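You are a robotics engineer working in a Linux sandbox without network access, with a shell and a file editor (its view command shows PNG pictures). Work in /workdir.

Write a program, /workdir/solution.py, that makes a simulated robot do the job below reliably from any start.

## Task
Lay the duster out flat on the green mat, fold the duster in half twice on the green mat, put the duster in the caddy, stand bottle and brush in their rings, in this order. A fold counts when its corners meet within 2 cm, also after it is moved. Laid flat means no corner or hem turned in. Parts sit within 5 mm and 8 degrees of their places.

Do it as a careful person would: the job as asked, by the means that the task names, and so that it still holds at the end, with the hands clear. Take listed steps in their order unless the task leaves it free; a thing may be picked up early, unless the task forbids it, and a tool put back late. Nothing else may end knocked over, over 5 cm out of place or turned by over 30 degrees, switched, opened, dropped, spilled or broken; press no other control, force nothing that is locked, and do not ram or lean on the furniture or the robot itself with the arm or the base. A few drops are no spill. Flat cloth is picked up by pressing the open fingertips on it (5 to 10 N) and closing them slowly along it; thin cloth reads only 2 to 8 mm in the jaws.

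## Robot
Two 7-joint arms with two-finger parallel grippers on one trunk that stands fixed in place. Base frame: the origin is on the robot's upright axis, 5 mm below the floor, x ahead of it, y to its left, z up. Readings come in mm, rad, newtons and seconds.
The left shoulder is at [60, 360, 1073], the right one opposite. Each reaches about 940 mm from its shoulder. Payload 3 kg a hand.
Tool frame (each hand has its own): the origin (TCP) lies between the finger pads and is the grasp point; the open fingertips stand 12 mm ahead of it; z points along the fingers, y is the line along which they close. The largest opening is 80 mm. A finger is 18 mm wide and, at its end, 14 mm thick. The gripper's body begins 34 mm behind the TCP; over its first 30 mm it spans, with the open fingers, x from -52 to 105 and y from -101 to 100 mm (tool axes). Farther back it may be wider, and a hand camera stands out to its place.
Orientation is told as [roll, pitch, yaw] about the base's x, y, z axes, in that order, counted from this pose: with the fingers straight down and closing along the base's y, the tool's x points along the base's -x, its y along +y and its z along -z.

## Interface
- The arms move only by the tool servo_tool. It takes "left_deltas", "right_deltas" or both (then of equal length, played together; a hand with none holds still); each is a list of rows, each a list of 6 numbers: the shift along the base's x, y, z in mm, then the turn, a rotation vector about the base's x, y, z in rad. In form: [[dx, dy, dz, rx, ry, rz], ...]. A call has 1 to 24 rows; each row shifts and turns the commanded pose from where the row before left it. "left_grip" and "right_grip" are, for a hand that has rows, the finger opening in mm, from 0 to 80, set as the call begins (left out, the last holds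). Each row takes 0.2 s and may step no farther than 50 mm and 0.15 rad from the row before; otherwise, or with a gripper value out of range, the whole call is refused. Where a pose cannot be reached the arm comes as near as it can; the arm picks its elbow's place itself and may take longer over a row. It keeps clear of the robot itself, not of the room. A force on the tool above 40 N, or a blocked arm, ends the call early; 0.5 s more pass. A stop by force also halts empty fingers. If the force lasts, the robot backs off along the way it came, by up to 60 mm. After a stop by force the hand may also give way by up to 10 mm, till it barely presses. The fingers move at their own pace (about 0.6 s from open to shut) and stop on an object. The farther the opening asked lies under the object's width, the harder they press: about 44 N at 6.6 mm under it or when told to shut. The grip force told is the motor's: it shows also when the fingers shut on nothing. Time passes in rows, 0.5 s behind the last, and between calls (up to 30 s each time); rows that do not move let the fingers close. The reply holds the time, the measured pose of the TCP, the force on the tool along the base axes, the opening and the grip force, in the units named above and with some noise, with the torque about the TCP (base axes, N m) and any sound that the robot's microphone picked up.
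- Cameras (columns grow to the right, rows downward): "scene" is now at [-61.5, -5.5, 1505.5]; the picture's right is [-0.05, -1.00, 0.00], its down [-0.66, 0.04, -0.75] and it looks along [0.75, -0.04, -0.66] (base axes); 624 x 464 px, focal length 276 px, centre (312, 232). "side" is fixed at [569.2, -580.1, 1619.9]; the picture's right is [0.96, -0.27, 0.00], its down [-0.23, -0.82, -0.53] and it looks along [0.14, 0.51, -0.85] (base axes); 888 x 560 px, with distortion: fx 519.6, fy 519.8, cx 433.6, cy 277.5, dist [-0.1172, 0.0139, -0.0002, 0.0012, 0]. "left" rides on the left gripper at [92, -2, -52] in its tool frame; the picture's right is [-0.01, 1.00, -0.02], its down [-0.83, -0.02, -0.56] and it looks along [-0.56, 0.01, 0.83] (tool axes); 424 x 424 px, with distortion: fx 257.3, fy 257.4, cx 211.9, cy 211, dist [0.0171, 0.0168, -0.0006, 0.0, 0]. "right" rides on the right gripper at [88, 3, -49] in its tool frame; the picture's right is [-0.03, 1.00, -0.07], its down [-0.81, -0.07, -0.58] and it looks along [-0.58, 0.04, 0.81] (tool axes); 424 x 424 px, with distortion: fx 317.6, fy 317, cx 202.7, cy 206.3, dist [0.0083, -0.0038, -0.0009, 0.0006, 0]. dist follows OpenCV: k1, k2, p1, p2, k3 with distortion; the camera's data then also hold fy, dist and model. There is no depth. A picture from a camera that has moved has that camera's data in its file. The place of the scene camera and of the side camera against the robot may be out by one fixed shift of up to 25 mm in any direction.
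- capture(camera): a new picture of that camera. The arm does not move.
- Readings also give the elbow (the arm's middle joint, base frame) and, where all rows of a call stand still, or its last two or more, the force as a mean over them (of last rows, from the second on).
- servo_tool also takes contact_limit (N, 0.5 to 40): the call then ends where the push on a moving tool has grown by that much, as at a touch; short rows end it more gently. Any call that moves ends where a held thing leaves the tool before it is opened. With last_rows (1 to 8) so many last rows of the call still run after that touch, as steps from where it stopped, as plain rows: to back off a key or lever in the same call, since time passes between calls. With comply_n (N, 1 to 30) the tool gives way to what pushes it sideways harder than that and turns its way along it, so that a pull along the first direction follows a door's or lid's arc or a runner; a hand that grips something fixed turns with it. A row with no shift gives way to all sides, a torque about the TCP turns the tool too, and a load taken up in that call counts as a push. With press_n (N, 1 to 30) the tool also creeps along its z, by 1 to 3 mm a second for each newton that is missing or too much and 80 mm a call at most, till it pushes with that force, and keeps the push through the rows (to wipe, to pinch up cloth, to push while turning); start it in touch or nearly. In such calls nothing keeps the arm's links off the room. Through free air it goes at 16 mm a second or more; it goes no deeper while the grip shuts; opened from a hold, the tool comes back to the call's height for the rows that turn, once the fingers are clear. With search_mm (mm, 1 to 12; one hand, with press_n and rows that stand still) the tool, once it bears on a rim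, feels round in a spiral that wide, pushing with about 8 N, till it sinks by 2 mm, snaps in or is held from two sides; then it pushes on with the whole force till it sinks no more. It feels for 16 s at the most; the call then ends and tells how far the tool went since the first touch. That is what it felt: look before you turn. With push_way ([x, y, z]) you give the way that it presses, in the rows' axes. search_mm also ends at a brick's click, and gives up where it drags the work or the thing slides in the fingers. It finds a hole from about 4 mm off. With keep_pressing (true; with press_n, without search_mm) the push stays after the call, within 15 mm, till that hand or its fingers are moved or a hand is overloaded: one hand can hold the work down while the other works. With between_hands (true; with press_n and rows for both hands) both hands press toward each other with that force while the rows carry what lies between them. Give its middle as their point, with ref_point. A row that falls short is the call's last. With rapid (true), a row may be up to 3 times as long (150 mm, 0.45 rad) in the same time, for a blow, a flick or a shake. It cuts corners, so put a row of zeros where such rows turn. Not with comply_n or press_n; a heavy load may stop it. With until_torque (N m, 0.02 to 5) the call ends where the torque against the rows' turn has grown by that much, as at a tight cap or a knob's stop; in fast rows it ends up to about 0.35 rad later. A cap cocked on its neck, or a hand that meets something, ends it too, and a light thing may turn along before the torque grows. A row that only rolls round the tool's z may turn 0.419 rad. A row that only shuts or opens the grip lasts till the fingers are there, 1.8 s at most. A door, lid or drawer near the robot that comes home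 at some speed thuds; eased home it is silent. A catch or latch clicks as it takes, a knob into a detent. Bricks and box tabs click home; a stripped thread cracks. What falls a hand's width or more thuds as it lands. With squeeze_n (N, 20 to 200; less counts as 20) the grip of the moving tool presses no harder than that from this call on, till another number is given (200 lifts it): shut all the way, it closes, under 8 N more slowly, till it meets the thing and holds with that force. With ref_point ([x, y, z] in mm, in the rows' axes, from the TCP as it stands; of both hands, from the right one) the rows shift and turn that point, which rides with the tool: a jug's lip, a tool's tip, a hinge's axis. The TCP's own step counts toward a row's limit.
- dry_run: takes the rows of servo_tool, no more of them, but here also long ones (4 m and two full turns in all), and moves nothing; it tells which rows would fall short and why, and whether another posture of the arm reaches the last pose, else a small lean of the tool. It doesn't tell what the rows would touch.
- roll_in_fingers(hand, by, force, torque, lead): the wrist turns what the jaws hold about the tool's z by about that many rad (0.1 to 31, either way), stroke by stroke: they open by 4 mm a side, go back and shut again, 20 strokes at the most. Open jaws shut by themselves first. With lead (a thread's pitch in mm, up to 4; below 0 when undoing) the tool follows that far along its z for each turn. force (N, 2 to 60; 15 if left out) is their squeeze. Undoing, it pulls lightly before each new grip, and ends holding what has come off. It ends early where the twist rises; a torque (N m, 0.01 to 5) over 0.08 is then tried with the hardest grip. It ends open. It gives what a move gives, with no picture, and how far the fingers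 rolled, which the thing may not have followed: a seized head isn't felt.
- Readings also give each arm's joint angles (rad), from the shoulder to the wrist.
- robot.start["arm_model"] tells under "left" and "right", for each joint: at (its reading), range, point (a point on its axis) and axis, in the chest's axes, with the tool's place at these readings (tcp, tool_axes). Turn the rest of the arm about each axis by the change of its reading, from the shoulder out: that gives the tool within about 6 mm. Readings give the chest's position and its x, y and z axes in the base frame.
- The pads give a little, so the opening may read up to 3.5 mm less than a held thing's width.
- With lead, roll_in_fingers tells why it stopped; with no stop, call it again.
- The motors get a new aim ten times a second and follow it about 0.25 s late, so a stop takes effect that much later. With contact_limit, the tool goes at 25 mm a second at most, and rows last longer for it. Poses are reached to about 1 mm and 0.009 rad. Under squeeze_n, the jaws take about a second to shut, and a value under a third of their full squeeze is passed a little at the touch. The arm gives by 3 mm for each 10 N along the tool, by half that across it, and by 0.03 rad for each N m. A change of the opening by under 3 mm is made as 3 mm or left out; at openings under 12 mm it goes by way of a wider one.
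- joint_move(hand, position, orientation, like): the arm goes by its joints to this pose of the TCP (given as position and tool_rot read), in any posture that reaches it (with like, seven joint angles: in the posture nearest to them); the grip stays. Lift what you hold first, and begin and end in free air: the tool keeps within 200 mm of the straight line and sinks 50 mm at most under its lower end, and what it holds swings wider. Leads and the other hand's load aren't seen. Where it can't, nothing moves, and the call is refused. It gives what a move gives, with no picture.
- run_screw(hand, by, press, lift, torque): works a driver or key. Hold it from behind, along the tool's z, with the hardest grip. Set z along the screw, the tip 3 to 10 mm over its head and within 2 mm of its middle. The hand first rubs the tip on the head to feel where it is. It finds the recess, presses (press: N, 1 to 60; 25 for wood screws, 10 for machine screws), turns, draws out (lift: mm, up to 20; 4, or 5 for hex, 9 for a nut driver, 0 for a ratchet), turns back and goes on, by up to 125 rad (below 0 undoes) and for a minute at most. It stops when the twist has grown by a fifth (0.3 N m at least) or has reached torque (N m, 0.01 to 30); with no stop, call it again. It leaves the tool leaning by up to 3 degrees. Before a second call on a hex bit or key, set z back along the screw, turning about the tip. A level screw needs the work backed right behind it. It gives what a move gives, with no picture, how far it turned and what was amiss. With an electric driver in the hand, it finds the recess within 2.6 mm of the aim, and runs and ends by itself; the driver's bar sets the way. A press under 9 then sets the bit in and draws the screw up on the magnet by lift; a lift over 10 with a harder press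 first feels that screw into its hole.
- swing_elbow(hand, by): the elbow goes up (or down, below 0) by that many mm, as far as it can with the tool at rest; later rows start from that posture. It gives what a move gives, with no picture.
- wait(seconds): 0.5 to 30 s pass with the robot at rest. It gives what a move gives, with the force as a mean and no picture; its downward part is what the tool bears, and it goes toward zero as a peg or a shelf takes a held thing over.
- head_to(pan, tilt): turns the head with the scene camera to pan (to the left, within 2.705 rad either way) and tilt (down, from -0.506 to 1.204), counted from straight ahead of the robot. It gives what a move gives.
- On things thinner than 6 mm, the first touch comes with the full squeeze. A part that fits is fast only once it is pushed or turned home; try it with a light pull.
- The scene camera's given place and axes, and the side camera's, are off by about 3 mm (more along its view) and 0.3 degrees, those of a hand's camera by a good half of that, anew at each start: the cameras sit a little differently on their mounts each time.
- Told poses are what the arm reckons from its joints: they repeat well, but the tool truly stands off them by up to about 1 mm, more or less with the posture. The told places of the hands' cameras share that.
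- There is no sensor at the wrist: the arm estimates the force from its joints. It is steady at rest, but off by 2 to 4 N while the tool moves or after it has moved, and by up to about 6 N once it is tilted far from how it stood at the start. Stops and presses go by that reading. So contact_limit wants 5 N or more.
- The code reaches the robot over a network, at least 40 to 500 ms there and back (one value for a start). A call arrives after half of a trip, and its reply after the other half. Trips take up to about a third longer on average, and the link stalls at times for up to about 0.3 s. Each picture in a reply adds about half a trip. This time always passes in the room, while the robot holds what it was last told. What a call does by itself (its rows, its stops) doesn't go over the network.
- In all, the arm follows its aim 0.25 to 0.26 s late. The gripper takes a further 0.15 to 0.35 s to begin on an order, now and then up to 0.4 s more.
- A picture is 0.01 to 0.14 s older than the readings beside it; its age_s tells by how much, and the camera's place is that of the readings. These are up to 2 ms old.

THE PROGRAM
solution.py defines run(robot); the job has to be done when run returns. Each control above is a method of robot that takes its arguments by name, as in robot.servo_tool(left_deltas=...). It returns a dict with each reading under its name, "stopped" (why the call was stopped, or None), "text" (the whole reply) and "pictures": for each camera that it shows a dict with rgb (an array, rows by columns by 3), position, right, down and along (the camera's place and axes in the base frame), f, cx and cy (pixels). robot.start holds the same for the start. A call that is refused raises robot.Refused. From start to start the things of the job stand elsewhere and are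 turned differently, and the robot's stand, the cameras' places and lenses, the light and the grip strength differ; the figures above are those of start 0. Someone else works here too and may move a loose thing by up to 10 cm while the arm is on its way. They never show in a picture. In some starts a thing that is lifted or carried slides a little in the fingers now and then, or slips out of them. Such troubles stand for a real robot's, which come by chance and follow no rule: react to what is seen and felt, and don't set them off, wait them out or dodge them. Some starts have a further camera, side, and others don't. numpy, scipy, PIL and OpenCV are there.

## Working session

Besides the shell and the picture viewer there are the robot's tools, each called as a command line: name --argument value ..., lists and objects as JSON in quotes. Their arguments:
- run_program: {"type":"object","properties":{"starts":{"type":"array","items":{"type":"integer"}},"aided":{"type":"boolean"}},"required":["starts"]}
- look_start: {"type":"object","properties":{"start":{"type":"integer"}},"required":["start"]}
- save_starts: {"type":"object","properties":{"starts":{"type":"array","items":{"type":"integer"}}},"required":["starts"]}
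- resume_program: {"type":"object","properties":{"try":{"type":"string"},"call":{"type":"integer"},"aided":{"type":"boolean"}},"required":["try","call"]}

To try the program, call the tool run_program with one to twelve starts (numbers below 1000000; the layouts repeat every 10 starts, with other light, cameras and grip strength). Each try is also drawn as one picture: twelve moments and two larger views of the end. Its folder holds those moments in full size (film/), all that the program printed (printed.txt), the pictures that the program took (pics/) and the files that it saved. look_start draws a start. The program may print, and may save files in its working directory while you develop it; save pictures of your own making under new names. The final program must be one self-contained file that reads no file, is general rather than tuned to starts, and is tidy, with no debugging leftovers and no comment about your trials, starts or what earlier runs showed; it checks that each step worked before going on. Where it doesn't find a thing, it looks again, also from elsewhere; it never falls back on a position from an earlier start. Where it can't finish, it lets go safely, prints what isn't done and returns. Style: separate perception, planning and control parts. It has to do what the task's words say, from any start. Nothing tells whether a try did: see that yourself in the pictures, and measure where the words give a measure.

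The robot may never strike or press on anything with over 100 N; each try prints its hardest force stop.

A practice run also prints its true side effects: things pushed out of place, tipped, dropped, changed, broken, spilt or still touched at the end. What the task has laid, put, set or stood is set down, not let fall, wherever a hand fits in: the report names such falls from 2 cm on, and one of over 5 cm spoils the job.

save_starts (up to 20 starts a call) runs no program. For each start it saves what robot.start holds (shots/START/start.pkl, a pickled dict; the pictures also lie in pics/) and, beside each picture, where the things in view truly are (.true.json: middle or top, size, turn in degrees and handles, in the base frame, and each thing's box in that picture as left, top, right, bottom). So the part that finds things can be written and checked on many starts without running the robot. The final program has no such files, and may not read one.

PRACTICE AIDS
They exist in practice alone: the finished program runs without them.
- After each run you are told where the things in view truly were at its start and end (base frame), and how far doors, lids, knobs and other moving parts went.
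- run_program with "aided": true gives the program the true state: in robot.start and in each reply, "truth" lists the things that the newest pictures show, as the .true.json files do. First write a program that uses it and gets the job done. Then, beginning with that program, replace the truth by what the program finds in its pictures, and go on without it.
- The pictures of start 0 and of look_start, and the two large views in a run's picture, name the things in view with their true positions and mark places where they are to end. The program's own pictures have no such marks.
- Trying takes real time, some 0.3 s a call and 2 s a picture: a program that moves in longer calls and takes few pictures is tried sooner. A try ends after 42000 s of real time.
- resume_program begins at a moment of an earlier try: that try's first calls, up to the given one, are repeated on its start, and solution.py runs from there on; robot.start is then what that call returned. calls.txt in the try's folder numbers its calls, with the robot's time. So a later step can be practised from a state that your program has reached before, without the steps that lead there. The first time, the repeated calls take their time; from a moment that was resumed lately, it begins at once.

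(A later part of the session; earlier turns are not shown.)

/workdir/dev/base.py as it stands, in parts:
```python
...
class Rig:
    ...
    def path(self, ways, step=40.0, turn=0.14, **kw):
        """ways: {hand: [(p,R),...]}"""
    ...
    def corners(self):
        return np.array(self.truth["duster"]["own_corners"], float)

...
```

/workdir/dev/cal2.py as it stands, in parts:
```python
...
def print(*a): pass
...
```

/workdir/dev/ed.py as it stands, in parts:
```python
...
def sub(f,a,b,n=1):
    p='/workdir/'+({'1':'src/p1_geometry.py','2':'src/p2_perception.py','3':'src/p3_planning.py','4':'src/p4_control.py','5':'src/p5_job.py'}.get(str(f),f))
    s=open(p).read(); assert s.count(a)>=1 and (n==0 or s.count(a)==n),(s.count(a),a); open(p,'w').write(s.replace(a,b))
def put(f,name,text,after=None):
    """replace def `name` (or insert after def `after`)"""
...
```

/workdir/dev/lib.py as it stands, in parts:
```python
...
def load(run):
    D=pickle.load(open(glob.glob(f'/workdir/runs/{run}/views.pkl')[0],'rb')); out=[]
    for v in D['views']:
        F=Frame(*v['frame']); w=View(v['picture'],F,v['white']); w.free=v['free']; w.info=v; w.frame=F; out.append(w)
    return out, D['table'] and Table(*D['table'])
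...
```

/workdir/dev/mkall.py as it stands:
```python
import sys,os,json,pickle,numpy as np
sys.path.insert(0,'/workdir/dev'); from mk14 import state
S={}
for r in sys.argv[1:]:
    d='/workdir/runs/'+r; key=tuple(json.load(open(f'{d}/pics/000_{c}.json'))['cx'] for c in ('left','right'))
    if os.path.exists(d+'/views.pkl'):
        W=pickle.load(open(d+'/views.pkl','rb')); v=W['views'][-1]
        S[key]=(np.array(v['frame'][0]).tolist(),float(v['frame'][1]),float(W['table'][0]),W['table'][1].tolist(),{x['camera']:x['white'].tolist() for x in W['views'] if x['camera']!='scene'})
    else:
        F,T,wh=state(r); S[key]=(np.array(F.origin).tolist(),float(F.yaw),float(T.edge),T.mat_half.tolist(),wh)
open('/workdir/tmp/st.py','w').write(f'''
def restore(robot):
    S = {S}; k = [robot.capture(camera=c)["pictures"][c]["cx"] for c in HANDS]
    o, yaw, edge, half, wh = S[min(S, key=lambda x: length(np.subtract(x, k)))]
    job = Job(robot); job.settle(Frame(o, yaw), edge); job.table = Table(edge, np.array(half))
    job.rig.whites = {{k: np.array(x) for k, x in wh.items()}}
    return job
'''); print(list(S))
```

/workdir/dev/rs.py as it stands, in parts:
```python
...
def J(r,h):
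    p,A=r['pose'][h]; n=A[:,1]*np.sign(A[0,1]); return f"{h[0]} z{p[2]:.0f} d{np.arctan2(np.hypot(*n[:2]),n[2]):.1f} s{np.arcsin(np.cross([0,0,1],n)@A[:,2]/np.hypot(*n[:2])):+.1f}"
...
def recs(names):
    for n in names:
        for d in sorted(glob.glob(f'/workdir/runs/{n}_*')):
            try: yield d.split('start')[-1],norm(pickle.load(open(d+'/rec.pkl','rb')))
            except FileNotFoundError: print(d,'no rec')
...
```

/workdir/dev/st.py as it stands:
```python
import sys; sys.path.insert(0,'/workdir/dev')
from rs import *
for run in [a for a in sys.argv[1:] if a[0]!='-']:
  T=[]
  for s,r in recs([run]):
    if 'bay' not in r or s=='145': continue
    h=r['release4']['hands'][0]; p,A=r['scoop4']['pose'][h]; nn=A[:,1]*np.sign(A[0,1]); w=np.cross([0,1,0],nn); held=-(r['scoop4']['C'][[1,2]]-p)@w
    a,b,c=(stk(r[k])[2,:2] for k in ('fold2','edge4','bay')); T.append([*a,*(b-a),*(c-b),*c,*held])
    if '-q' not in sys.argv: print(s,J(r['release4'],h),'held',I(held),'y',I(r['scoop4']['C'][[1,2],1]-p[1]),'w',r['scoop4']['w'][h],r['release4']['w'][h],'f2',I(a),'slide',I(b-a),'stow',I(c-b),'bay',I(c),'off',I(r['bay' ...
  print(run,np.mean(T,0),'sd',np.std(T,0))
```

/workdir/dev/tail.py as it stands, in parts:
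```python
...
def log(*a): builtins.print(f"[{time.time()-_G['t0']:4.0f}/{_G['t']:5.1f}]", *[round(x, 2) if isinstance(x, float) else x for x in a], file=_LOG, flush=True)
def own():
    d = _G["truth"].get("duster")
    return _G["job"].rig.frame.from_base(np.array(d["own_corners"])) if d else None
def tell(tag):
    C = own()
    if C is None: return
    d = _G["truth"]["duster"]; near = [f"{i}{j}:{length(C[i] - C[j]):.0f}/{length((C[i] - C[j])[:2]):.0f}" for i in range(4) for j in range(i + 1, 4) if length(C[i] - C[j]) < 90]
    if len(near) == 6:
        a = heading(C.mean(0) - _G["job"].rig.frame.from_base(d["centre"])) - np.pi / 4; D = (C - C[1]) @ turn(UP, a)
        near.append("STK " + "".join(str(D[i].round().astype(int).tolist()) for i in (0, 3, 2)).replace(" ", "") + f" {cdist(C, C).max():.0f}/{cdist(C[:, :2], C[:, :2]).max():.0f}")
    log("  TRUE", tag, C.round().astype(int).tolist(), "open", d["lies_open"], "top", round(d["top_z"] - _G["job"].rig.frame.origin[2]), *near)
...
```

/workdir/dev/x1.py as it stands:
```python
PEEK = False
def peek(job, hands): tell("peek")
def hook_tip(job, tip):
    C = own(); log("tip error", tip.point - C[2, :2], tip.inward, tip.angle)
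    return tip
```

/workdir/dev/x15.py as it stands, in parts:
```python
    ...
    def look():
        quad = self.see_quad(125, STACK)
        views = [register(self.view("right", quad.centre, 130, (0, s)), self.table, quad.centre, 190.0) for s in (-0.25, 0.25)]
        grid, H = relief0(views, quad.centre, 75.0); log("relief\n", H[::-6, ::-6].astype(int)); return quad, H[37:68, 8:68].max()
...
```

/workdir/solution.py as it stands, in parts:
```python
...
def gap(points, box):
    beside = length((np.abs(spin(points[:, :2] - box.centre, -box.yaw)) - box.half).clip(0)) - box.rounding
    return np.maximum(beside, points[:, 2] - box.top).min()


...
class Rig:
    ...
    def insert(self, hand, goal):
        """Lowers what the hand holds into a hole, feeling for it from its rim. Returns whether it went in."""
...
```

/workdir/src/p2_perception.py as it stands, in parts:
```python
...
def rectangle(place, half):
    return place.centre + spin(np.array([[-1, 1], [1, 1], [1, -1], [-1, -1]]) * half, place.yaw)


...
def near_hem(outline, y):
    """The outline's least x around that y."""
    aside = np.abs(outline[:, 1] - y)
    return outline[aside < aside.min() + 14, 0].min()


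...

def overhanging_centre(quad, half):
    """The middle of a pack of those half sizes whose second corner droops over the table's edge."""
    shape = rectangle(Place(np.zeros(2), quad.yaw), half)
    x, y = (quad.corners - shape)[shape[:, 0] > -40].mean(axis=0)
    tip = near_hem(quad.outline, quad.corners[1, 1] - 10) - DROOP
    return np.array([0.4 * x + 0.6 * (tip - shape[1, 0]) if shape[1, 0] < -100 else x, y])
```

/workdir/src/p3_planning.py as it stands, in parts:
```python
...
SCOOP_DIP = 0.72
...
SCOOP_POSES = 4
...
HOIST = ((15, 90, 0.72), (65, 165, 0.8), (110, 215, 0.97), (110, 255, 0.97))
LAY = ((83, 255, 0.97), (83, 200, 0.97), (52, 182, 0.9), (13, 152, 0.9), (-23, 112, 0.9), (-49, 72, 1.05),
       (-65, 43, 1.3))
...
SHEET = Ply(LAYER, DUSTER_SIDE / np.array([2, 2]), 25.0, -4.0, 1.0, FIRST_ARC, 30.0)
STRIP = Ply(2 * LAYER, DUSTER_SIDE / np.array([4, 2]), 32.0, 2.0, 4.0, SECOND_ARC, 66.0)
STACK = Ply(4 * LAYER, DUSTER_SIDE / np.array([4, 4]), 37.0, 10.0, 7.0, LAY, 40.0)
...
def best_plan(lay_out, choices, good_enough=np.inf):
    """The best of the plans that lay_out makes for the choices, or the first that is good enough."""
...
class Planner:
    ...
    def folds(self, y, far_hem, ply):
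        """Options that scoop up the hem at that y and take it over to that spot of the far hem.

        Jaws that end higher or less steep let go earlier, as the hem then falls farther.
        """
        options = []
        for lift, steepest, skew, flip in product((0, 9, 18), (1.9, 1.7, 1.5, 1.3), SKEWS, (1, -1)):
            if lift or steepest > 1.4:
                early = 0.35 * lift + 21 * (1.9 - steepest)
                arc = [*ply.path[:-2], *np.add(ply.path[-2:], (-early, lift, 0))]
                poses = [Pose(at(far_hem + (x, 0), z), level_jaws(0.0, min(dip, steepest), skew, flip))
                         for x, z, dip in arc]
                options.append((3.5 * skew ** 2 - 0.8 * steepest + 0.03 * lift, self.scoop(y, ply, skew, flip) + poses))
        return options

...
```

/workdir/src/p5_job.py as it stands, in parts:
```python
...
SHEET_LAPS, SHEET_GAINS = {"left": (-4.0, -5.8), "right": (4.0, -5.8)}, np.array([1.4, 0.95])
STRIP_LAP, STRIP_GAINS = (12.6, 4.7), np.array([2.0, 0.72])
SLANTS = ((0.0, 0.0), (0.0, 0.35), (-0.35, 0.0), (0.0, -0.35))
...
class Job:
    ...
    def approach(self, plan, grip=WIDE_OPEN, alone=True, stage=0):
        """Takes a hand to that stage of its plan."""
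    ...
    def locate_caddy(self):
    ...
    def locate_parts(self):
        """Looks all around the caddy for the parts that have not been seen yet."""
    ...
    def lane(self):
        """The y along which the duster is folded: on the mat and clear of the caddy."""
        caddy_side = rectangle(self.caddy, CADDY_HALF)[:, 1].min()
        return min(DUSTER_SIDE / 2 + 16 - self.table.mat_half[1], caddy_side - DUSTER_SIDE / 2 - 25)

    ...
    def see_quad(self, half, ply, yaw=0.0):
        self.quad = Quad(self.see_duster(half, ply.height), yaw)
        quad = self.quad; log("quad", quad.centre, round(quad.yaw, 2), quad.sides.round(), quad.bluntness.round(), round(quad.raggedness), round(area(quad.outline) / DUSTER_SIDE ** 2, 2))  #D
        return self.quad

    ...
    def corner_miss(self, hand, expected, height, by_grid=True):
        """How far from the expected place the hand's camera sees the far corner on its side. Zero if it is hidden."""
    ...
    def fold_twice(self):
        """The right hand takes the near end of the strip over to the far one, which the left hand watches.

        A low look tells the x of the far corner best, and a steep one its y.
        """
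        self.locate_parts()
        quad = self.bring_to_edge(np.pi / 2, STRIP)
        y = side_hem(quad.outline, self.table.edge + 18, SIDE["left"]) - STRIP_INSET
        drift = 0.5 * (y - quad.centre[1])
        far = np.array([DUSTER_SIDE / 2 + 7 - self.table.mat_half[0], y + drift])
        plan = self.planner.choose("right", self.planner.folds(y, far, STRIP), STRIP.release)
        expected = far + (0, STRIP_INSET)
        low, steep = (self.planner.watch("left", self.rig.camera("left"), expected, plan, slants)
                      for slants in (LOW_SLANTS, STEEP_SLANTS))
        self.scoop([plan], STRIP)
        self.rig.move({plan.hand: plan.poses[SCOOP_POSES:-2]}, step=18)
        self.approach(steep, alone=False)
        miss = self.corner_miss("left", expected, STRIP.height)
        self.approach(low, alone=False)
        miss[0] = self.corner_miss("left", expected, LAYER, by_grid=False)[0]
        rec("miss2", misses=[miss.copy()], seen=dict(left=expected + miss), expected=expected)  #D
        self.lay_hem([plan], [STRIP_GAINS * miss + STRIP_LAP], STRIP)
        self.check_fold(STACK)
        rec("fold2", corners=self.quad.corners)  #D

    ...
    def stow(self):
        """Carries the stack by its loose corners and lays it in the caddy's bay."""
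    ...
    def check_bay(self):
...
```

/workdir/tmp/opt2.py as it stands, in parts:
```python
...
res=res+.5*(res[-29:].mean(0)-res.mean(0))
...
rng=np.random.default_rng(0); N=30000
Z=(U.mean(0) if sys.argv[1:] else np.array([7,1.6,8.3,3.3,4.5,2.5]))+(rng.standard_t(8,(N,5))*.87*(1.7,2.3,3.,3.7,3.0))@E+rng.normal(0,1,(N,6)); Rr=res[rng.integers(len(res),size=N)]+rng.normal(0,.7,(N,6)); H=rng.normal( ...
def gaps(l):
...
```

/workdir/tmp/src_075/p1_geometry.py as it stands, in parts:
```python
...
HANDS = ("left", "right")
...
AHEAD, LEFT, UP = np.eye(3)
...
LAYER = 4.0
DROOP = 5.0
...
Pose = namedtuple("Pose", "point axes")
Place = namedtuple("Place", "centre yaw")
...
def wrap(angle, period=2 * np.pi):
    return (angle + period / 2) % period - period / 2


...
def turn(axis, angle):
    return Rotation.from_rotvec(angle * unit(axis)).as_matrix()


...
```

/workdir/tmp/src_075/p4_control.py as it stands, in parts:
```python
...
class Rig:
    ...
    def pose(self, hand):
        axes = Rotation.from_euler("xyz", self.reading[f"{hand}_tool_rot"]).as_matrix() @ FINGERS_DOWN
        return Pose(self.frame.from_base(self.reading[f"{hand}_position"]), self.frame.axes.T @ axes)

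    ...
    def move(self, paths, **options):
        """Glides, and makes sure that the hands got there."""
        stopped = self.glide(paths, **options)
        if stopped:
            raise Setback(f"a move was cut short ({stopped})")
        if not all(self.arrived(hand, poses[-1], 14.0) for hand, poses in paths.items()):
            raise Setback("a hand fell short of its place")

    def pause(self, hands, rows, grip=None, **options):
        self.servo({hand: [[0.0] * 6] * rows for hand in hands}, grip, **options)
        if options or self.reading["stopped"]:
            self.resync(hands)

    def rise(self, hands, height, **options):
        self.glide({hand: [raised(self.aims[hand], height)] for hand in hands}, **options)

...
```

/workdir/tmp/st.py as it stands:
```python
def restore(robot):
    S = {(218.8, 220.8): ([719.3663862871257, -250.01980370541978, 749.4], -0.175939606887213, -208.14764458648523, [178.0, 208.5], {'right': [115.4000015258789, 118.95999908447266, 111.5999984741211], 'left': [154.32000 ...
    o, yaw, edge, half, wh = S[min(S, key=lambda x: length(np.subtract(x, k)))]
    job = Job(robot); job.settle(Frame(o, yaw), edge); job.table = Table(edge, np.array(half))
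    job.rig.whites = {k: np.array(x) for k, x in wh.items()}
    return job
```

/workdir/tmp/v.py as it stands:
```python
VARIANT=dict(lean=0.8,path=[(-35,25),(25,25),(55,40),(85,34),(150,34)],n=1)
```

```bash
cd /workdir; for r in 062 069 086; do grep -h "^SHEET_LAPS" $(ls -d runs/${r}_* | head -1)/solution.py; done; cat > dev/dec18.py <<'E'
import sys; sys.path.insert(0,'/workdir/dev')
from rs import *
import re
np.set_printoptions(precision=2)
for k,(h,n,f) in enumerate((('right',0,1),('left',3,2))):
    T=[]
    for run in sys.argv[1:]:
        g={'np':np}; exec([l for l in open(glob.glob(f'/workdir/runs/{run}_*')[0]+'/solution.py') if l.startswith('SHEET_LAPS')][0],g)
        for s,r in recs([run]):
            if 'fold1' not in r: continue
            m=r['miss1']['misses']; gap=r['fold1']['C'][n]-r['fold1']['C'][f]; e=r['edge2']['C']; ge=e[n]-e[f]
            T.append([int(run),m[k,0],m[1-k,0],float(J(r['release1'],h).split()[2][1:])-1.9,g['SHEET_GAINS'][0]*m[k,0]+g['SHEET_LAPS'][h][0]-gap[0],*gap,ge[1]])
    T=np.array(T); X=np.c_[T[:,1:4],np.ones(len(T))]; b=np.linalg.lstsq(X,T[:,4],rcond=None)[0]; res=T[:,4]-X@b
    print(h,'ideal ~ own,other,dip,1',b,'sd',res.std().round(2),'mean miss',T[:,1].mean().round(1),'mean dip',T[:,3].mean().round(2))
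    for run in sys.argv[1:]: w=T[:,0]==int(run); print('  ',run,'res',res[w].mean().round(1),'gap,edge',T[w,5:].mean(0),T[w,5:].std(0))
E
python dev/dec18.py 062 069 086; sed -i 's/(1.7,2.3,3.,3.7,3.0)/(1.7,3.0,3.5,4.2,3.7)/' tmp/opt2.py; python tmp/opt2.py 086
```

```text
SHEET_LAPS, SHEET_GAINS = {"left": (-0.5, -6.5), "right": (3.0, -6.5)}, np.array([1.55, 0.75])
SHEET_LAPS, SHEET_GAINS = {"left": (-3.2, -5.4), "right": (2.1, -5.4)}, np.array([1.4, 0.95])
SHEET_LAPS, SHEET_GAINS = {"left": (-4.0, -5.8), "right": (4.0, -5.8)}, np.array([1.4, 0.95])
right ideal ~ own,other,dip,1 [ 1.46 -0.02  0.   -0.69] sd 3.59 mean miss 2.3 mean dip 0.0
   062 res -1.6 gap,edge [ 5.41 -8.01 13.    5.12] [3.68 3.14 6.21 3.3 ]
   069 res 1.5 gap,edge [ 1.   -6.82 12.5   1.11] [2.23 2.25 4.72 2.38]
   086 res 0.1 gap,edge [ 4.49 -6.63 14.8   4.81] [3.89 1.79 7.04 3.92]
left ideal ~ own,other,dip,1 [ 1.22  0.13 -3.32 -5.54] sd 3.4 mean miss 0.1 mean dip -0.38
   062 res 1.3 gap,edge [ 2.62 -7.65  9.4   1.46] [3.33 2.41 1.74 3.65]
   069 res -0.2 gap,edge [ 0.93 -6.2   8.7  -0.36] [2.4  2.27 2.   2.56]
   086 res -1.2 gap,edge [ 0.89 -7.27  8.1  -0.08] [4.47 2.55 1.37 4.84]
105 stow [-1.4 -4.5 -5.4 -5.4 -9.4 -4.8] [3.5 3.  3.9 3.6 4.1 4.1] [0.14, 0.04, 0.09, 0.06, 0.09, 0.01] recent [ 0.6 -4.6 -4.  -6.2 -7.9 -5.9]
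mat [ 7.5  4.7 13.3  5.8  9.1  6.5] [1.4 3.7 5.5 4.  6.3 3.3]
[-0.5 -1.5  0.3 -2.5 -2.6] [3.8 7.4] 0.5233
[0. 0. 0. 0. 0.] [13.3  7.9] 0.5150333333333333
[0.  1.  0.  1.5 2. ] [26.6 11.8] 0.5712333333333334
```

```bash
cd /workdir; python - <<'E'
import sys; sys.path.insert(0,'dev')
from ed import *
put(2,'overhanging_centre','''
def overhanging_centre(quad, half):
    """The middle of a pack of those half sizes whose near end or corner droops over the table's edge."""
    shape = rectangle(Place(np.zeros(2), quad.yaw), half)
    x, y = (quad.corners - shape)[shape[:, 0] > -40].mean(axis=0)
    drooping = shape[:, 0] < -100
    if drooping.any():
        tip = near_hem(quad.outline, quad.corners[drooping, 1].mean()) - DROOP
        x = 0.4 * x + 0.6 * (tip - shape[drooping, 0].mean())
    return np.array([x, y])
''')
sub(3,"early = 0.35 * lift + 21 * (1.9 - steepest)","early = 0.35 * lift + 0.78 * ply.path[-1][1] * (1.9 - steepest)")
sub(3,"[4, 2]), 32.0,","[4, 2]), 34.0,")
sub(5,'''        miss[0] = self.corner_miss("left", expected, LAYER, by_grid=False)[0]''','''        miss[0] = 0.3 * miss[0] + 0.7 * self.corner_miss("left", expected, LAYER, by_grid=False)[0]''')
sub(5,"(12.6, 4.7), np.array([2.0, 0.72])","(5.1, 4.3), np.array([1.62, 0.8])")
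sub(5,'"right": (4.0, -5.8)','"right": (2.4, -5.8)')
E
cat > dev/x17.py <<'E'
def _run(robot):
    global STACK, HOIST
    self = restore(robot); rig = self.rig; self.locate_caddy(); self.locate_parts()
    V = VARIANT; STACK = STACK._replace(path=V.get("lay", LAY), release=V.get("release", 40.)); HOIST = V.get("hoist", HOIST)
    self.duster = np.array([self.table.edge + 76, self.lane()])
    y = self.see_quad(168, STACK, 0.75 * np.pi).corners[1, 1]
    bay = Place(self.caddy.bay, wrap(self.caddy.yaw, np.pi / 2))
    plan = best_plan(lambda hand: self.planner.stow(hand, y, bay), HANDS)
    hand, over = plan.hand, SCOOP_POSES + len(HOIST); log(V, hand, plan.poses[-1].point[2])
    def note(tag):
        rig.look(hand); p = rig.pose(hand); tell(tag + f" w{rig.opening(hand)} held{((p.point - own()) @ p.axes[:, 2])[[1, 0, 3, 2]].round().astype(int).tolist()}".replace(", ", ","))
    self.approach(plan)
    rig.move({hand: plan.poses[1:3]}, step=20); rig.move({hand: [plan.poses[3]]}, step=10)
    if V.get("regrip"):
        opening, dx, dz, dip = V["regrip"]; p = plan.poses[3]
        rig.pause([hand], 2, grip=opening); note("loose")
        rig.move({hand: [Pose(p.point + (dx, 0, dz), turn(LEFT, dip - SCOOP_DIP) @ p.axes)]}, step=10, swing=0.08); note("tilted")
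    rig.pause([hand], 2, grip=0); note("shut")
    rig.move({hand: plan.poses[SCOOP_POSES:over + 1]}, step=20, swing=0.1); note("hung")
    rig.move({hand: plan.poses[over:]}, step=11); note("held")
    rig.pause([hand], 3, grip=STACK.release)
    rig.rise([hand], 80, step=12); self.check_bay()
E
cat > dev/v17.py <<'E'
import sys,pickle,glob,re,numpy as np,cv2
rows=[]
for r in sys.argv[1:]:
    d=glob.glob(f'/workdir/runs/{r}_*')[0]; W=pickle.load(open(d+'/views.pkl','rb'))['views'][-6:]
    rows.append(np.hstack([cv2.resize(v['picture']['rgb'],(220,220),interpolation=cv2.INTER_AREA) for v in W])); print(d[-12:])
    for l in open(d+'/log.txt'):
        if 'STK' in l: print('  ',l[19:l.index(' [[')],re.search(r'top \d+',l)[0],l[l.index('STK')+4:].strip())
        elif "{'" in l or 'Error' in l or 'Setback' in l or 'STOP' in l: print('  ',l[12:].strip()[:200])
cv2.imwrite('/workdir/tmp/a.png',np.vstack(rows)[...,::-1])
E
python dev/mkall.py $(ls runs | grep ^086); python - <<'E'
import sys; sys.path.insert(0,'/workdir/dev')
from rs import *
print({s:r['edge4']['call'] for s,r in recs(['086'])})
E
echo 'VARIANT=dict(regrip=(30,8,5,1.25))' > tmp/v.py; python dev/build.py dev/x1.py tmp/st.py tmp/v.py dev/x17.py
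```

```text
[(214.5, 224.7), (214.8, 214.0), (216.8, 212.7), (208.1, 203.5), (205.7, 217.1), (206.5, 204.9), (213.6, 200.6), (216.4, 202.5), (209.3, 217.9), (199.3, 217.2)]
{'250': 148, '251': 165, '252': 148, '253': 181, '254': 153, '255': 216, '256': 183, '257': 141, '258': 213, '259': 152}
2072 lines
```

resume_program --try "086_start250" --call 148 --aided true

```text
start 250: the program ran to its end; ended at 389 s after 35 calls; force stops 0; side effects: none; picture: runs/087_start250/film.png
truly, at the start (base frame, mm): duster middle [757.0, -393.0, 763.0], its own corners [[747.0, -414.0, 747.0], [868.0, -434.0, 748.0], [732.0, -291.0, 749.0], [609.0, -460.0, 749.0]], 36% lying open; green mat top [772.0, -140.0, 745.0], turned -85.0 degrees; caddy top [666.0, 158.0, 749.0], turned -84.0 degrees; caddy middle [706.0, 162.0, 765.0], turned -84.0 degrees; shelf cleaner bottle middle [794.0, 369.0, 816.0], turned -98.0 degrees; round shelf brush middle [667.0, 312.0, 793.0], turned -75.0 degrees
truly, at the end (base frame, mm): duster middle [664.0, 162.0, 762.0], its own corners [[591.0, 83.0, 759.0], [598.0, 84.0, 752.0], [597.0, 81.0, 768.0], [589.0, 85.0, 766.0]], 26% lying open; green mat top [772.0, -140.0, 745.0], turned -85.0 degrees; caddy top [666.0, 158.0, 749.0], turned -84.0 degrees; caddy middle [706.0, 162.0, 765.0], turned -84.0 degrees; shelf cleaner bottle middle [794.0, 369.0, 816.0], turned -98.0 degrees; round shelf brush middle [667.0, 312.0, 793.0], turned -75.0 degrees
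truly, parts that move: ceiling light switch turns from -7 (shut) to 7 (open) degrees: 7 at the start, 7 to 7 on the way, 7 at the end; shelf light switch turns from -7 (shut) to 7 (open) degrees: 7 at the start, 7 to 7 on the way, 7 at the end
```

resume_program --try "086_start251" --call 165 --aided true

```text
start 251: the program ran to its end; ended at 427 s after 35 calls; force stops 0; side effects: none; picture: runs/088_start251/film.png
truly, at the start (base frame, mm): duster middle [824.0, -272.0, 763.0], its own corners [[815.0, -294.0, 745.0], [937.0, -311.0, 745.0], [765.0, -173.0, 747.0], [689.0, -323.0, 748.0]], 32% lying open; green mat top [754.0, 8.0, 742.0], turned -80.0 degrees; caddy top [721.0, 304.0, 746.0], turned -60.0 degrees; caddy middle [756.0, 324.0, 762.0], turned -60.0 degrees; shelf cleaner bottle middle [732.0, 487.0, 813.0], turned -61.0 degrees; round shelf brush middle [619.0, 444.0, 790.0], turned -88.0 degrees
truly, at the end (base frame, mm): duster middle [717.0, 299.0, 761.0], its own corners [[680.0, 196.0, 758.0], [692.0, 202.0, 749.0], [686.0, 200.0, 769.0], [681.0, 198.0, 764.0]], 25% lying open; green mat top [754.0, 8.0, 742.0], turned -80.0 degrees; caddy top [721.0, 304.0, 746.0], turned -60.0 degrees; caddy middle [756.0, 324.0, 762.0], turned -60.0 degrees; shelf cleaner bottle middle [732.0, 487.0, 813.0], turned -61.0 degrees; round shelf brush middle [619.0, 444.0, 790.0], turned -88.0 degrees
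```

```bash
cd /workdir; python dev/v17.py 087 088
```

```text
087_start250
    v1 top 44 [7,5,12][12,3,19][5,8,22] 24/13
   {'regrip': (30, 8, 5, 1.25)} left 43.0
    loose w29.7 held[7,19,22,23] top 61 [2,1,16][4,-5,23][-4,0,27] 27/9
    tilted w29.7 held[8,23,26,29] top 71 [4,-2,15][4,-9,20][-4,-3,24] 25/10
    shut w9.4 held[8,22,26,30] top 74 [5,0,13][7,-4,18][-5,-2,24] 25/13
    hung w9.1 held[8,21,26,30] top 284 [8,2,11][13,-2,17][1,2,25] 25/13
    held w9.4 held[7,19,25,30] top 75 [6,-1,12][9,-7,18][-4,-5,26] 27/13
    v2 top 45 [7,1,7][9,-2,14][1,3,16] 17/9
088_start251
    v1 top 47 [11,8,15][8,9,21][5,11,26] 28/13
   {'regrip': (30, 8, 5, 1.25)} left 43.0
    loose w29.4 held[8,25,28,32] top 57 [11,9,11][8,9,17][6,12,22] 26/14
    tilted w29.4 held[9,27,29,31] top 71 [6,2,17][1,1,20][-4,1,24] 24/10
    shut w9.3 held[11,29,29,32] top 73 [7,1,17][1,0,19][-3,2,22] 22/9
    hung w9.0 held[10,27,29,32] top 283 [11,9,12][8,4,19][1,6,23] 24/14
    held w9.1 held[10,26,30,32] top 74 [8,4,15][3,-1,21][-4,-1,24] 24/13
    v2 top 50 [13,0,9][12,-1,15][6,-1,20] 21/13
```

```bash
cd /workdir && ls && ls src && wc -l src/* && cat dev/build.py && cat dev/x17.py && cat tmp/v.py && cat dev/ed.py
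```

```text
dev
pics
runs
shots
solution.py
src
start0
tmp
p1_geometry.py
p2_perception.py
p3_planning.py
p4_control.py
p5_job.py
   172 src/p1_geometry.py
   496 src/p2_perception.py
   535 src/p3_planning.py
   144 src/p4_control.py
   599 src/p5_job.py
  1946 total
import sys,glob,re
src="".join(open(f).read().rstrip()+"\n\n\n" for f in sorted(glob.glob('/workdir/src/p*.py'))).rstrip()+"\n"
if sys.argv[1:]==['final']:
    src="".join(l for l in src.splitlines(True) if not l.rstrip().endswith('#D'))
else:
    src+=open('/workdir/dev/tail.py').read()+"".join(open(f).read() for f in sys.argv[1:])
compile(src,'solution.py','exec'); open('/workdir/solution.py','w').write(src); print(len(src.splitlines()),'lines')

import ast,builtins,symtable
G={}; import os; os.chdir('/workdir/tmp'); exec(compile(src,'solution.py','exec'),G)
def walk(t):
    for y in t.get_symbols():
        if t.get_name()!='top' and y.is_global() and y.is_referenced() and y.get_name() not in G and not hasattr(builtins,y.get_name()): print('UNDEFINED',t.get_name(),y.get_name())
    for c in t.get_children(): walk(c)
walk(symtable.symtable(src,'s','exec'))
tree=ast.parse(src); attrs={}
for c in [n for n in tree.body if isinstance(n,ast.ClassDef)]:
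    attrs[c.name]=set(dir(G[c.name]))|{n.attr for n in ast.walk(c) if isinstance(n,ast.Attribute) and isinstance(n.ctx,ast.Store)}
for c in tree.body:
    for n in ast.walk(c):
        if isinstance(n,ast.Attribute):
            o=ast.unparse(n.value).split('.')[-1]; k={'rig':'Rig','planner':'Planner','job':'Job','chart':'Chart','quad':'Quad','self':getattr(c,'name',None)}.get(o)
            if k in attrs and n.attr not in attrs[k] and k!='_Spy': print('NO ATTR',n.lineno,ast.unparse(n))
def _run(robot):
    global STACK, HOIST
    self = restore(robot); rig = self.rig; self.locate_caddy(); self.locate_parts()
    V = VARIANT; STACK = STACK._replace(path=V.get("lay", LAY), release=V.get("release", 40.)); HOIST = V.get("hoist", HOIST)
    self.duster = np.array([self.table.edge + 76, self.lane()])
    y = self.see_quad(168, STACK, 0.75 * np.pi).corners[1, 1]
    bay = Place(self.caddy.bay, wrap(self.caddy.yaw, np.pi / 2))
    plan = best_plan(lambda hand: self.planner.stow(hand, y, bay), HANDS)
    hand, over = plan.hand, SCOOP_POSES + len(HOIST); log(V, hand, plan.poses[-1].point[2])
    def note(tag):
        rig.look(hand); p = rig.pose(hand); tell(tag + f" w{rig.opening(hand)} held{((p.point - own()) @ p.axes[:, 2])[[1, 0, 3, 2]].round().astype(int).tolist()}".replace(", ", ","))
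    self.approach(plan)
    rig.move({hand: plan.poses[1:3]}, step=20); rig.move({hand: [plan.poses[3]]}, step=10)
    if V.get("regrip"):
        opening, dx, dz, dip = V["regrip"]; p = plan.poses[3]
        rig.pause([hand], 2, grip=opening); note("loose")
        rig.move({hand: [Pose(p.point + (dx, 0, dz), turn(LEFT, dip - SCOOP_DIP) @ p.axes)]}, step=10, swing=0.08); note("tilted")
    rig.pause([hand], 2, grip=0); note("shut")
    rig.move({hand: plan.poses[SCOOP_POSES:over + 1]}, step=20, swing=0.1); note("hung")
    rig.move({hand: plan.poses[over:]}, step=11); note("held")
    rig.pause([hand], 3, grip=STACK.release)
    rig.rise([hand], 80, step=12); self.check_bay()
VARIANT=dict(regrip=(30,8,5,1.25))
import re
def sub(f,a,b,n=1):
    p='/workdir/'+({'1':'src/p1_geometry.py','2':'src/p2_perception.py','3':'src/p3_planning.py','4':'src/p4_control.py','5':'src/p5_job.py'}.get(str(f),f))
    s=open(p).read(); assert s.count(a)>=1 and (n==0 or s.count(a)==n),(s.count(a),a); open(p,'w').write(s.replace(a,b))
def put(f,name,text,after=None):
    """replace def `name` (or insert after def `after`)"""
    p='/workdir/'+{'1':'src/p1_geometry.py','2':'src/p2_perception.py','3':'src/p3_planning.py','4':'src/p4_control.py','5':'src/p5_job.py'}[str(f)]
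    L=open(p).read().rstrip().split('\n'); key=after or name
    hits=[i for i,l in enumerate(L) if re.match(rf'\s{{0,4}}(def|class) {key}\b',l)]; assert len(hits)==1,(key,hits)
    i=hits[0]; ind=len(L[i])-len(L[i].lstrip()); j=i+1
    while j<len(L) and (not L[j].strip() or len(L[j])-len(L[j].lstrip())>ind): j+=1
    k=j
    while not L[k-1].strip(): k-=1
    new=text.strip('\n').split('\n')
    if after: L[k:k]=['']*(1 if ind else 2)+new
    elif text.strip(): L[i:k]=new
    else: L[i:j]=[] if j==len(L) or len(L[j])-len(L[j].lstrip())==ind else ['']
    open(p,'w').write('\n'.join(L).rstrip()+'\n')
```

```bash
cd /workdir && cat src/p1_geometry.py src/p4_control.py
```

```text
"""Spread a duster on the mat, fold it twice, stow it in the caddy and stand bottle and brush in their rings.

Lengths are in mm and angles in rad. Once the table has been surveyed, everything is reckoned in the work
frame: origin in the middle of the mat, x away from the table's near edge, y to the left, z up.
"""
from collections import namedtuple
from contextlib import suppress
from functools import partial
from itertools import cycle, product

import cv2
import numpy as np
from scipy.ndimage import map_coordinates
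from scipy.optimize import least_squares
from scipy.spatial.distance import cdist
from scipy.spatial.transform import Rotation

HANDS = ("left", "right")
SIDE = {"left": 1.0, "right": -1.0}
AHEAD, LEFT, UP = np.eye(3)
FINGERS_DOWN = np.diag([-1.0, 1.0, -1.0])
FINGERTIP = 12.0
WIDE_OPEN = 80.0

USUAL_TABLE_HEIGHT = 750.0
GRID_PITCH = 20.0
DUSTER_SIDE = 319.0
LAYER = 4.0
DROOP = 5.0
CADDY_HALF = np.array([144.5, 105.0])
CADDY_TAPER = 2.5
CADDY_RIM = 35.0
CADDY_FLOOR = 4.0
BAY_OFFSET = 40.0
RING_HEIGHT = 40.0
RING_OFFSET = np.array([103.0, 50.0])

Pose = namedtuple("Pose", "point axes")
Place = namedtuple("Place", "centre yaw")
Ring = namedtuple("Ring", "centre radius")
Caddy = namedtuple("Caddy", "centre yaw bay rings")
Table = namedtuple("Table", "edge mat_half")
Box = namedtuple("Box", "centre yaw half rounding top")
Tip = namedtuple("Tip", "point inward angle")
Plan = namedtuple("Plan", "hand poses postures score")
Pair = namedtuple("Pair", "plans score")
Rescue = namedtuple("Rescue", "plan height score")
Stance = namedtuple("Stance", "foot head axis")
# A round part: its profile as (height, radius), the spans of height that have its colour (the top first) or are
# finely streaked, the height of its head, the other heights at which it can be gripped, and how the hand may roll.
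Part = namedtuple("Part", "name colour profile coloured streaked head grips rolls")

BOTTLE = Part("bottle", "blue",
              ((0, 0), (0, 24.5), (98, 24.5), (108, 20), (116, 11), (119, 11), (120, 12.3), (142, 13.5), (142, 0)),
              ((120, 142), (27, 47)), (), 132.0, (82.0, 58.0, 34.0), (0.0,))
BRUSH = Part("brush", "wood",
             ((0, 0), (0, 20), (30, 21), (46, 21), (54, 11), (68, 11), (78, 16.5), (89, 16), (95, 9), (96, 0)),
             ((30, 95),), ((1, 29),), 82.0, (38.0, 14.0), (0.0, -0.3, 0.3))
PARTS = (BOTTLE, BRUSH)


class Failure(Exception):
    """The job cannot be finished."""


class Setback(Failure):
    """A step did not go as planned, and may be tried again."""


# ----------------------------------------------------------------------------------------------------------------
# Geometry
# ----------------------------------------------------------------------------------------------------------------

def length(vector):
    return np.linalg.norm(vector, axis=-1)


def distance(points, others):
    return cdist(points, others).min()


def unit(vector):
    return vector / np.maximum(length(vector), 1e-9)[..., None]


def at(point, height=0.0):
    return np.array([point[0], point[1], height], float)


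def heading(vector):
    return np.arctan2(vector[1], vector[0])


def towards(angle):
    return np.array([np.cos(angle), np.sin(angle)])


def wrap(angle, period=2 * np.pi):
    return (angle + period / 2) % period - period / 2


def spin(points, angle):
    """Turns points of the plane about its origin."""
    return np.asarray(points, float) @ np.array([towards(angle), towards(angle + np.pi / 2)])


def turn(axis, angle):
    return Rotation.from_rotvec(angle * unit(axis)).as_matrix()


def upright(yaw):
    """Fingers down and closing across the heading yaw, with the camera behind them."""
    return turn(UP, yaw) @ FINGERS_DOWN


def level_jaws(yaw, dip, skew, flip):
    """Jaws around a sheet that leaves them along the heading yaw, sloping down by dip.

    The fingers point skew to the left of that in the sheet's plane; flip (1 or -1) puts the camera left or right.
    """
    return turn(UP, yaw) @ turn(LEFT, dip) @ turn(UP, skew) @ np.c_[flip * LEFT, flip * UP, AHEAD]


def shifted(pose, shift):
    return Pose(pose.point + shift, pose.axes)


def raised(pose, height):
    return shifted(pose, height * UP)


def box_points(xs, ys, zs):
    return np.array(np.meshgrid(xs, ys, zs), float).reshape(3, -1).T


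def resampled(line, spacing):
    """Evenly spaced points along a line of straight pieces."""
    run = np.r_[0, np.cumsum(length(np.diff(line, axis=0)))]
    return np.stack([np.interp(np.arange(0, run[-1], spacing), run, part) for part in np.transpose(line)], axis=1)


def fit_line(points):
    """A point on the line through the points, and its direction."""
    dx, dy, x, y = cv2.fitLine(np.float32(points), cv2.DIST_HUBER, 0, 0.01, 0.01).ravel()
    return np.array([x, y], float), np.array([dx, dy], float)


def crossing(first, second):
    along = np.linalg.lstsq(np.c_[first[1], -second[1]], second[0] - first[0], rcond=None)[0][0]
    return first[0] + along * first[1]


def off_line(points, line):
    return (points - line[0]) @ spin(line[1], np.pi / 2)


def girth(part, height):
    """How wide the part is at that height."""
    return 2 * np.interp(height, *np.transpose(part.profile))


class Frame:
    """A frame that is shifted against the robot's base and turned about the vertical."""

    def __init__(self, origin, yaw):
        self.origin, self.yaw, self.axes = np.asarray(origin, float), yaw, turn(UP, yaw)

    def from_base(self, point):
        return (np.asarray(point, float) - self.origin) @ self.axes

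    def to_base(self, point):
        return self.origin + self.axes @ point
# ----------------------------------------------------------------------------------------------------------------
# Control
# ----------------------------------------------------------------------------------------------------------------

DOWN = [0, 0, -1]


class Rig:
    """The robot, spoken to in the work frame."""

    def __init__(self, robot, frame):
        self.robot, self.reading = robot, robot.start
        self.whites, self.cameras = {}, {}
        self.frame, self.aims = frame, {}
        self.resync(HANDS)

    def use_frame(self, frame):
        self.frame = frame
        self.resync(HANDS)

    def arms(self):
        start = self.robot.start
        return {hand: Arm(start["arm_model"][hand], start["chest position"], self.frame) for hand in HANDS}

    def pose(self, hand):
        axes = Rotation.from_euler("xyz", self.reading[f"{hand}_tool_rot"]).as_matrix() @ FINGERS_DOWN
        return Pose(self.frame.from_base(self.reading[f"{hand}_position"]), self.frame.axes.T @ axes)

    def angles(self, hand):
        return np.array(self.reading[f"{hand}_joint angles"], float)

    def opening(self, hand):
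        return self.reading[f"{hand}_gripper_width"]

    def holds(self, hand):
        return self.opening(hand) > 1 and self.reading[f"{hand}_finger_force"] > 5

    def resync(self, hands):
        self.aims.update({hand: self.pose(hand) for hand in hands})

    def look(self, camera):
        picture = self.robot.capture(camera=camera)["pictures"][camera]
        fingers = [held_at(self.pose(camera), finger)
                   for finger in finger_shapes(self.opening(camera))] if camera in HANDS else ()
        white = self.whites[camera] if camera in self.whites else table_white(picture["rgb"])
        return View(picture, self.frame, white, fingers)

    def camera(self, hand):
        """The hand camera's pose in the tool's frame, and its focal length."""
        if hand not in self.cameras:
            view, tool = self.look(hand), self.pose(hand)
            self.cameras[hand] = Pose((view.eye - tool.point) @ tool.axes, tool.axes.T @ view.axes), view.picture["f"]
        return self.cameras[hand]

    def order(self, control, **arguments):
        try:
            self.reading = control(**arguments)
        except self.robot.Refused as refusal:
            raise Setback(f"the robot refused a move ({refusal})") from refusal

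    def servo(self, rows, grip, **options):
        for hand in rows:
            options[f"{hand}_deltas"] = rows[hand]
            if grip is not None:
                options[f"{hand}_grip"] = float(grip)
        self.order(self.robot.servo_tool, **options)
        return self.reading["stopped"]

    def glide(self, paths, step=40.0, swing=0.14, grip=None, **options):
        """Leads the hands together through their poses. Returns why they were stopped, or None."""
        rows = {hand: [] for hand in paths}
        for goals in zip(*paths.values()):
            changes = np.array([np.r_[goal.point - self.aims[hand].point,
                                      Rotation.from_matrix(goal.axes @ self.aims[hand].axes.T).as_rotvec()]
                                for hand, goal in zip(paths, goals)])
            count = 1 + int(max(length(changes[:, :3]).max() / step, length(changes[:, 3:]).max() / swing))
            for hand, goal, change in zip(paths, goals, changes):
                rows[hand] += [(change.reshape(2, 3) @ self.frame.axes.T / count).ravel().tolist()] * count
                self.aims[hand] = goal
        for first in range(0, max(map(len, rows.values())), 24):
            if self.servo({hand: rows[hand][first:first + 24] for hand in paths}, grip, **options):
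                self.resync(paths)
                return self.reading["stopped"]
        self.resync([hand for hand in paths if length(self.pose(hand).point - self.aims[hand].point) > 2.5])
        return None

    def arrived(self, hand, goal, tolerance=8.0):
        pose = self.pose(hand)
        twist = Rotation.from_matrix(pose.axes @ goal.axes.T).magnitude()
        return length(pose.point - goal.point) < tolerance and twist < 0.1

    def move(self, paths, **options):
        """Glides, and makes sure that the hands got there."""
        stopped = self.glide(paths, **options)
        if stopped:
            raise Setback(f"a move was cut short ({stopped})")
        if not all(self.arrived(hand, poses[-1], 14.0) for hand, poses in paths.items()):
            raise Setback("a hand fell short of its place")

    def pause(self, hands, rows, grip=None, **options):
        self.servo({hand: [[0.0] * 6] * rows for hand in hands}, grip, **options)
        if options or self.reading["stopped"]:
            self.resync(hands)

    def rise(self, hands, height, **options):
        self.glide({hand: [raised(self.aims[hand], height)] for hand in hands}, **options)

    def take_posture(self, hand, pose, posture):
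        orientation = Rotation.from_matrix(self.frame.axes @ pose.axes @ FINGERS_DOWN).as_euler("xyz")
        self.order(self.robot.joint_move, hand=hand, position=self.frame.to_base(pose.point).tolist(),
                   orientation=orientation.tolist(), like=posture.tolist())
        self.resync([hand])

    def turn_head(self, pan, tilt):
        self.order(self.robot.head_to, pan=pan, tilt=tilt)

    def press_down(self, poses, above, force):
        """Lowers the hands on to what lies at most that far above the poses, and presses on it."""
        self.move({hand: [raised(pose, above)] for hand, pose in poses.items()}, step=25)
        for _ in range(3):
            self.glide({hand: [pose] for hand, pose in poses.items()}, step=2.5, contact_limit=5)
            if all(self.arrived(hand, pose, 0.65 * above) for hand, pose in poses.items()):
                break
            log("early touch", above, [self.pose(hand).point - pose.point for hand, pose in poses.items()])  #D
        for _ in range(5):
            heights = {hand: self.pose(hand).point[2] for hand in poses}
            self.pause(poses, 3, press_n=force, push_way=DOWN)
            if all(heights[hand] - self.pose(hand).point[2] < 6 for hand in poses):
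                log("pressed", above, [round(self.pose(hand).point[2] - pose.point[2], 1) for hand, pose in poses.items()])  #D
                return
        raise Setback("the fingers found nothing to press on")

    def lower(self, hand, goal):
        """Lowers what the hand holds until it bears on something. Returns how far that is above the goal."""
        self.glide({hand: [raised(goal, -4)]}, step=3, contact_limit=9)
        return self.pose(hand).point[2] - goal.point[2]

    def insert(self, hand, goal):
        """Lowers what the hand holds into a hole, feeling for it from its rim. Returns whether it went in."""
        if self.lower(hand, goal) > 22 and self.holds(hand):
            self.pause([hand], 2, press_n=8, push_way=DOWN, search_mm=7)
            log("searched", self.pose(hand).point - goal.point, self.reading["text"][-300:])  #D
            self.lower(hand, raised(self.pose(hand), goal.point[2] - self.pose(hand).point[2]))
        return self.pose(hand).point[2] - goal.point[2] < 22
```

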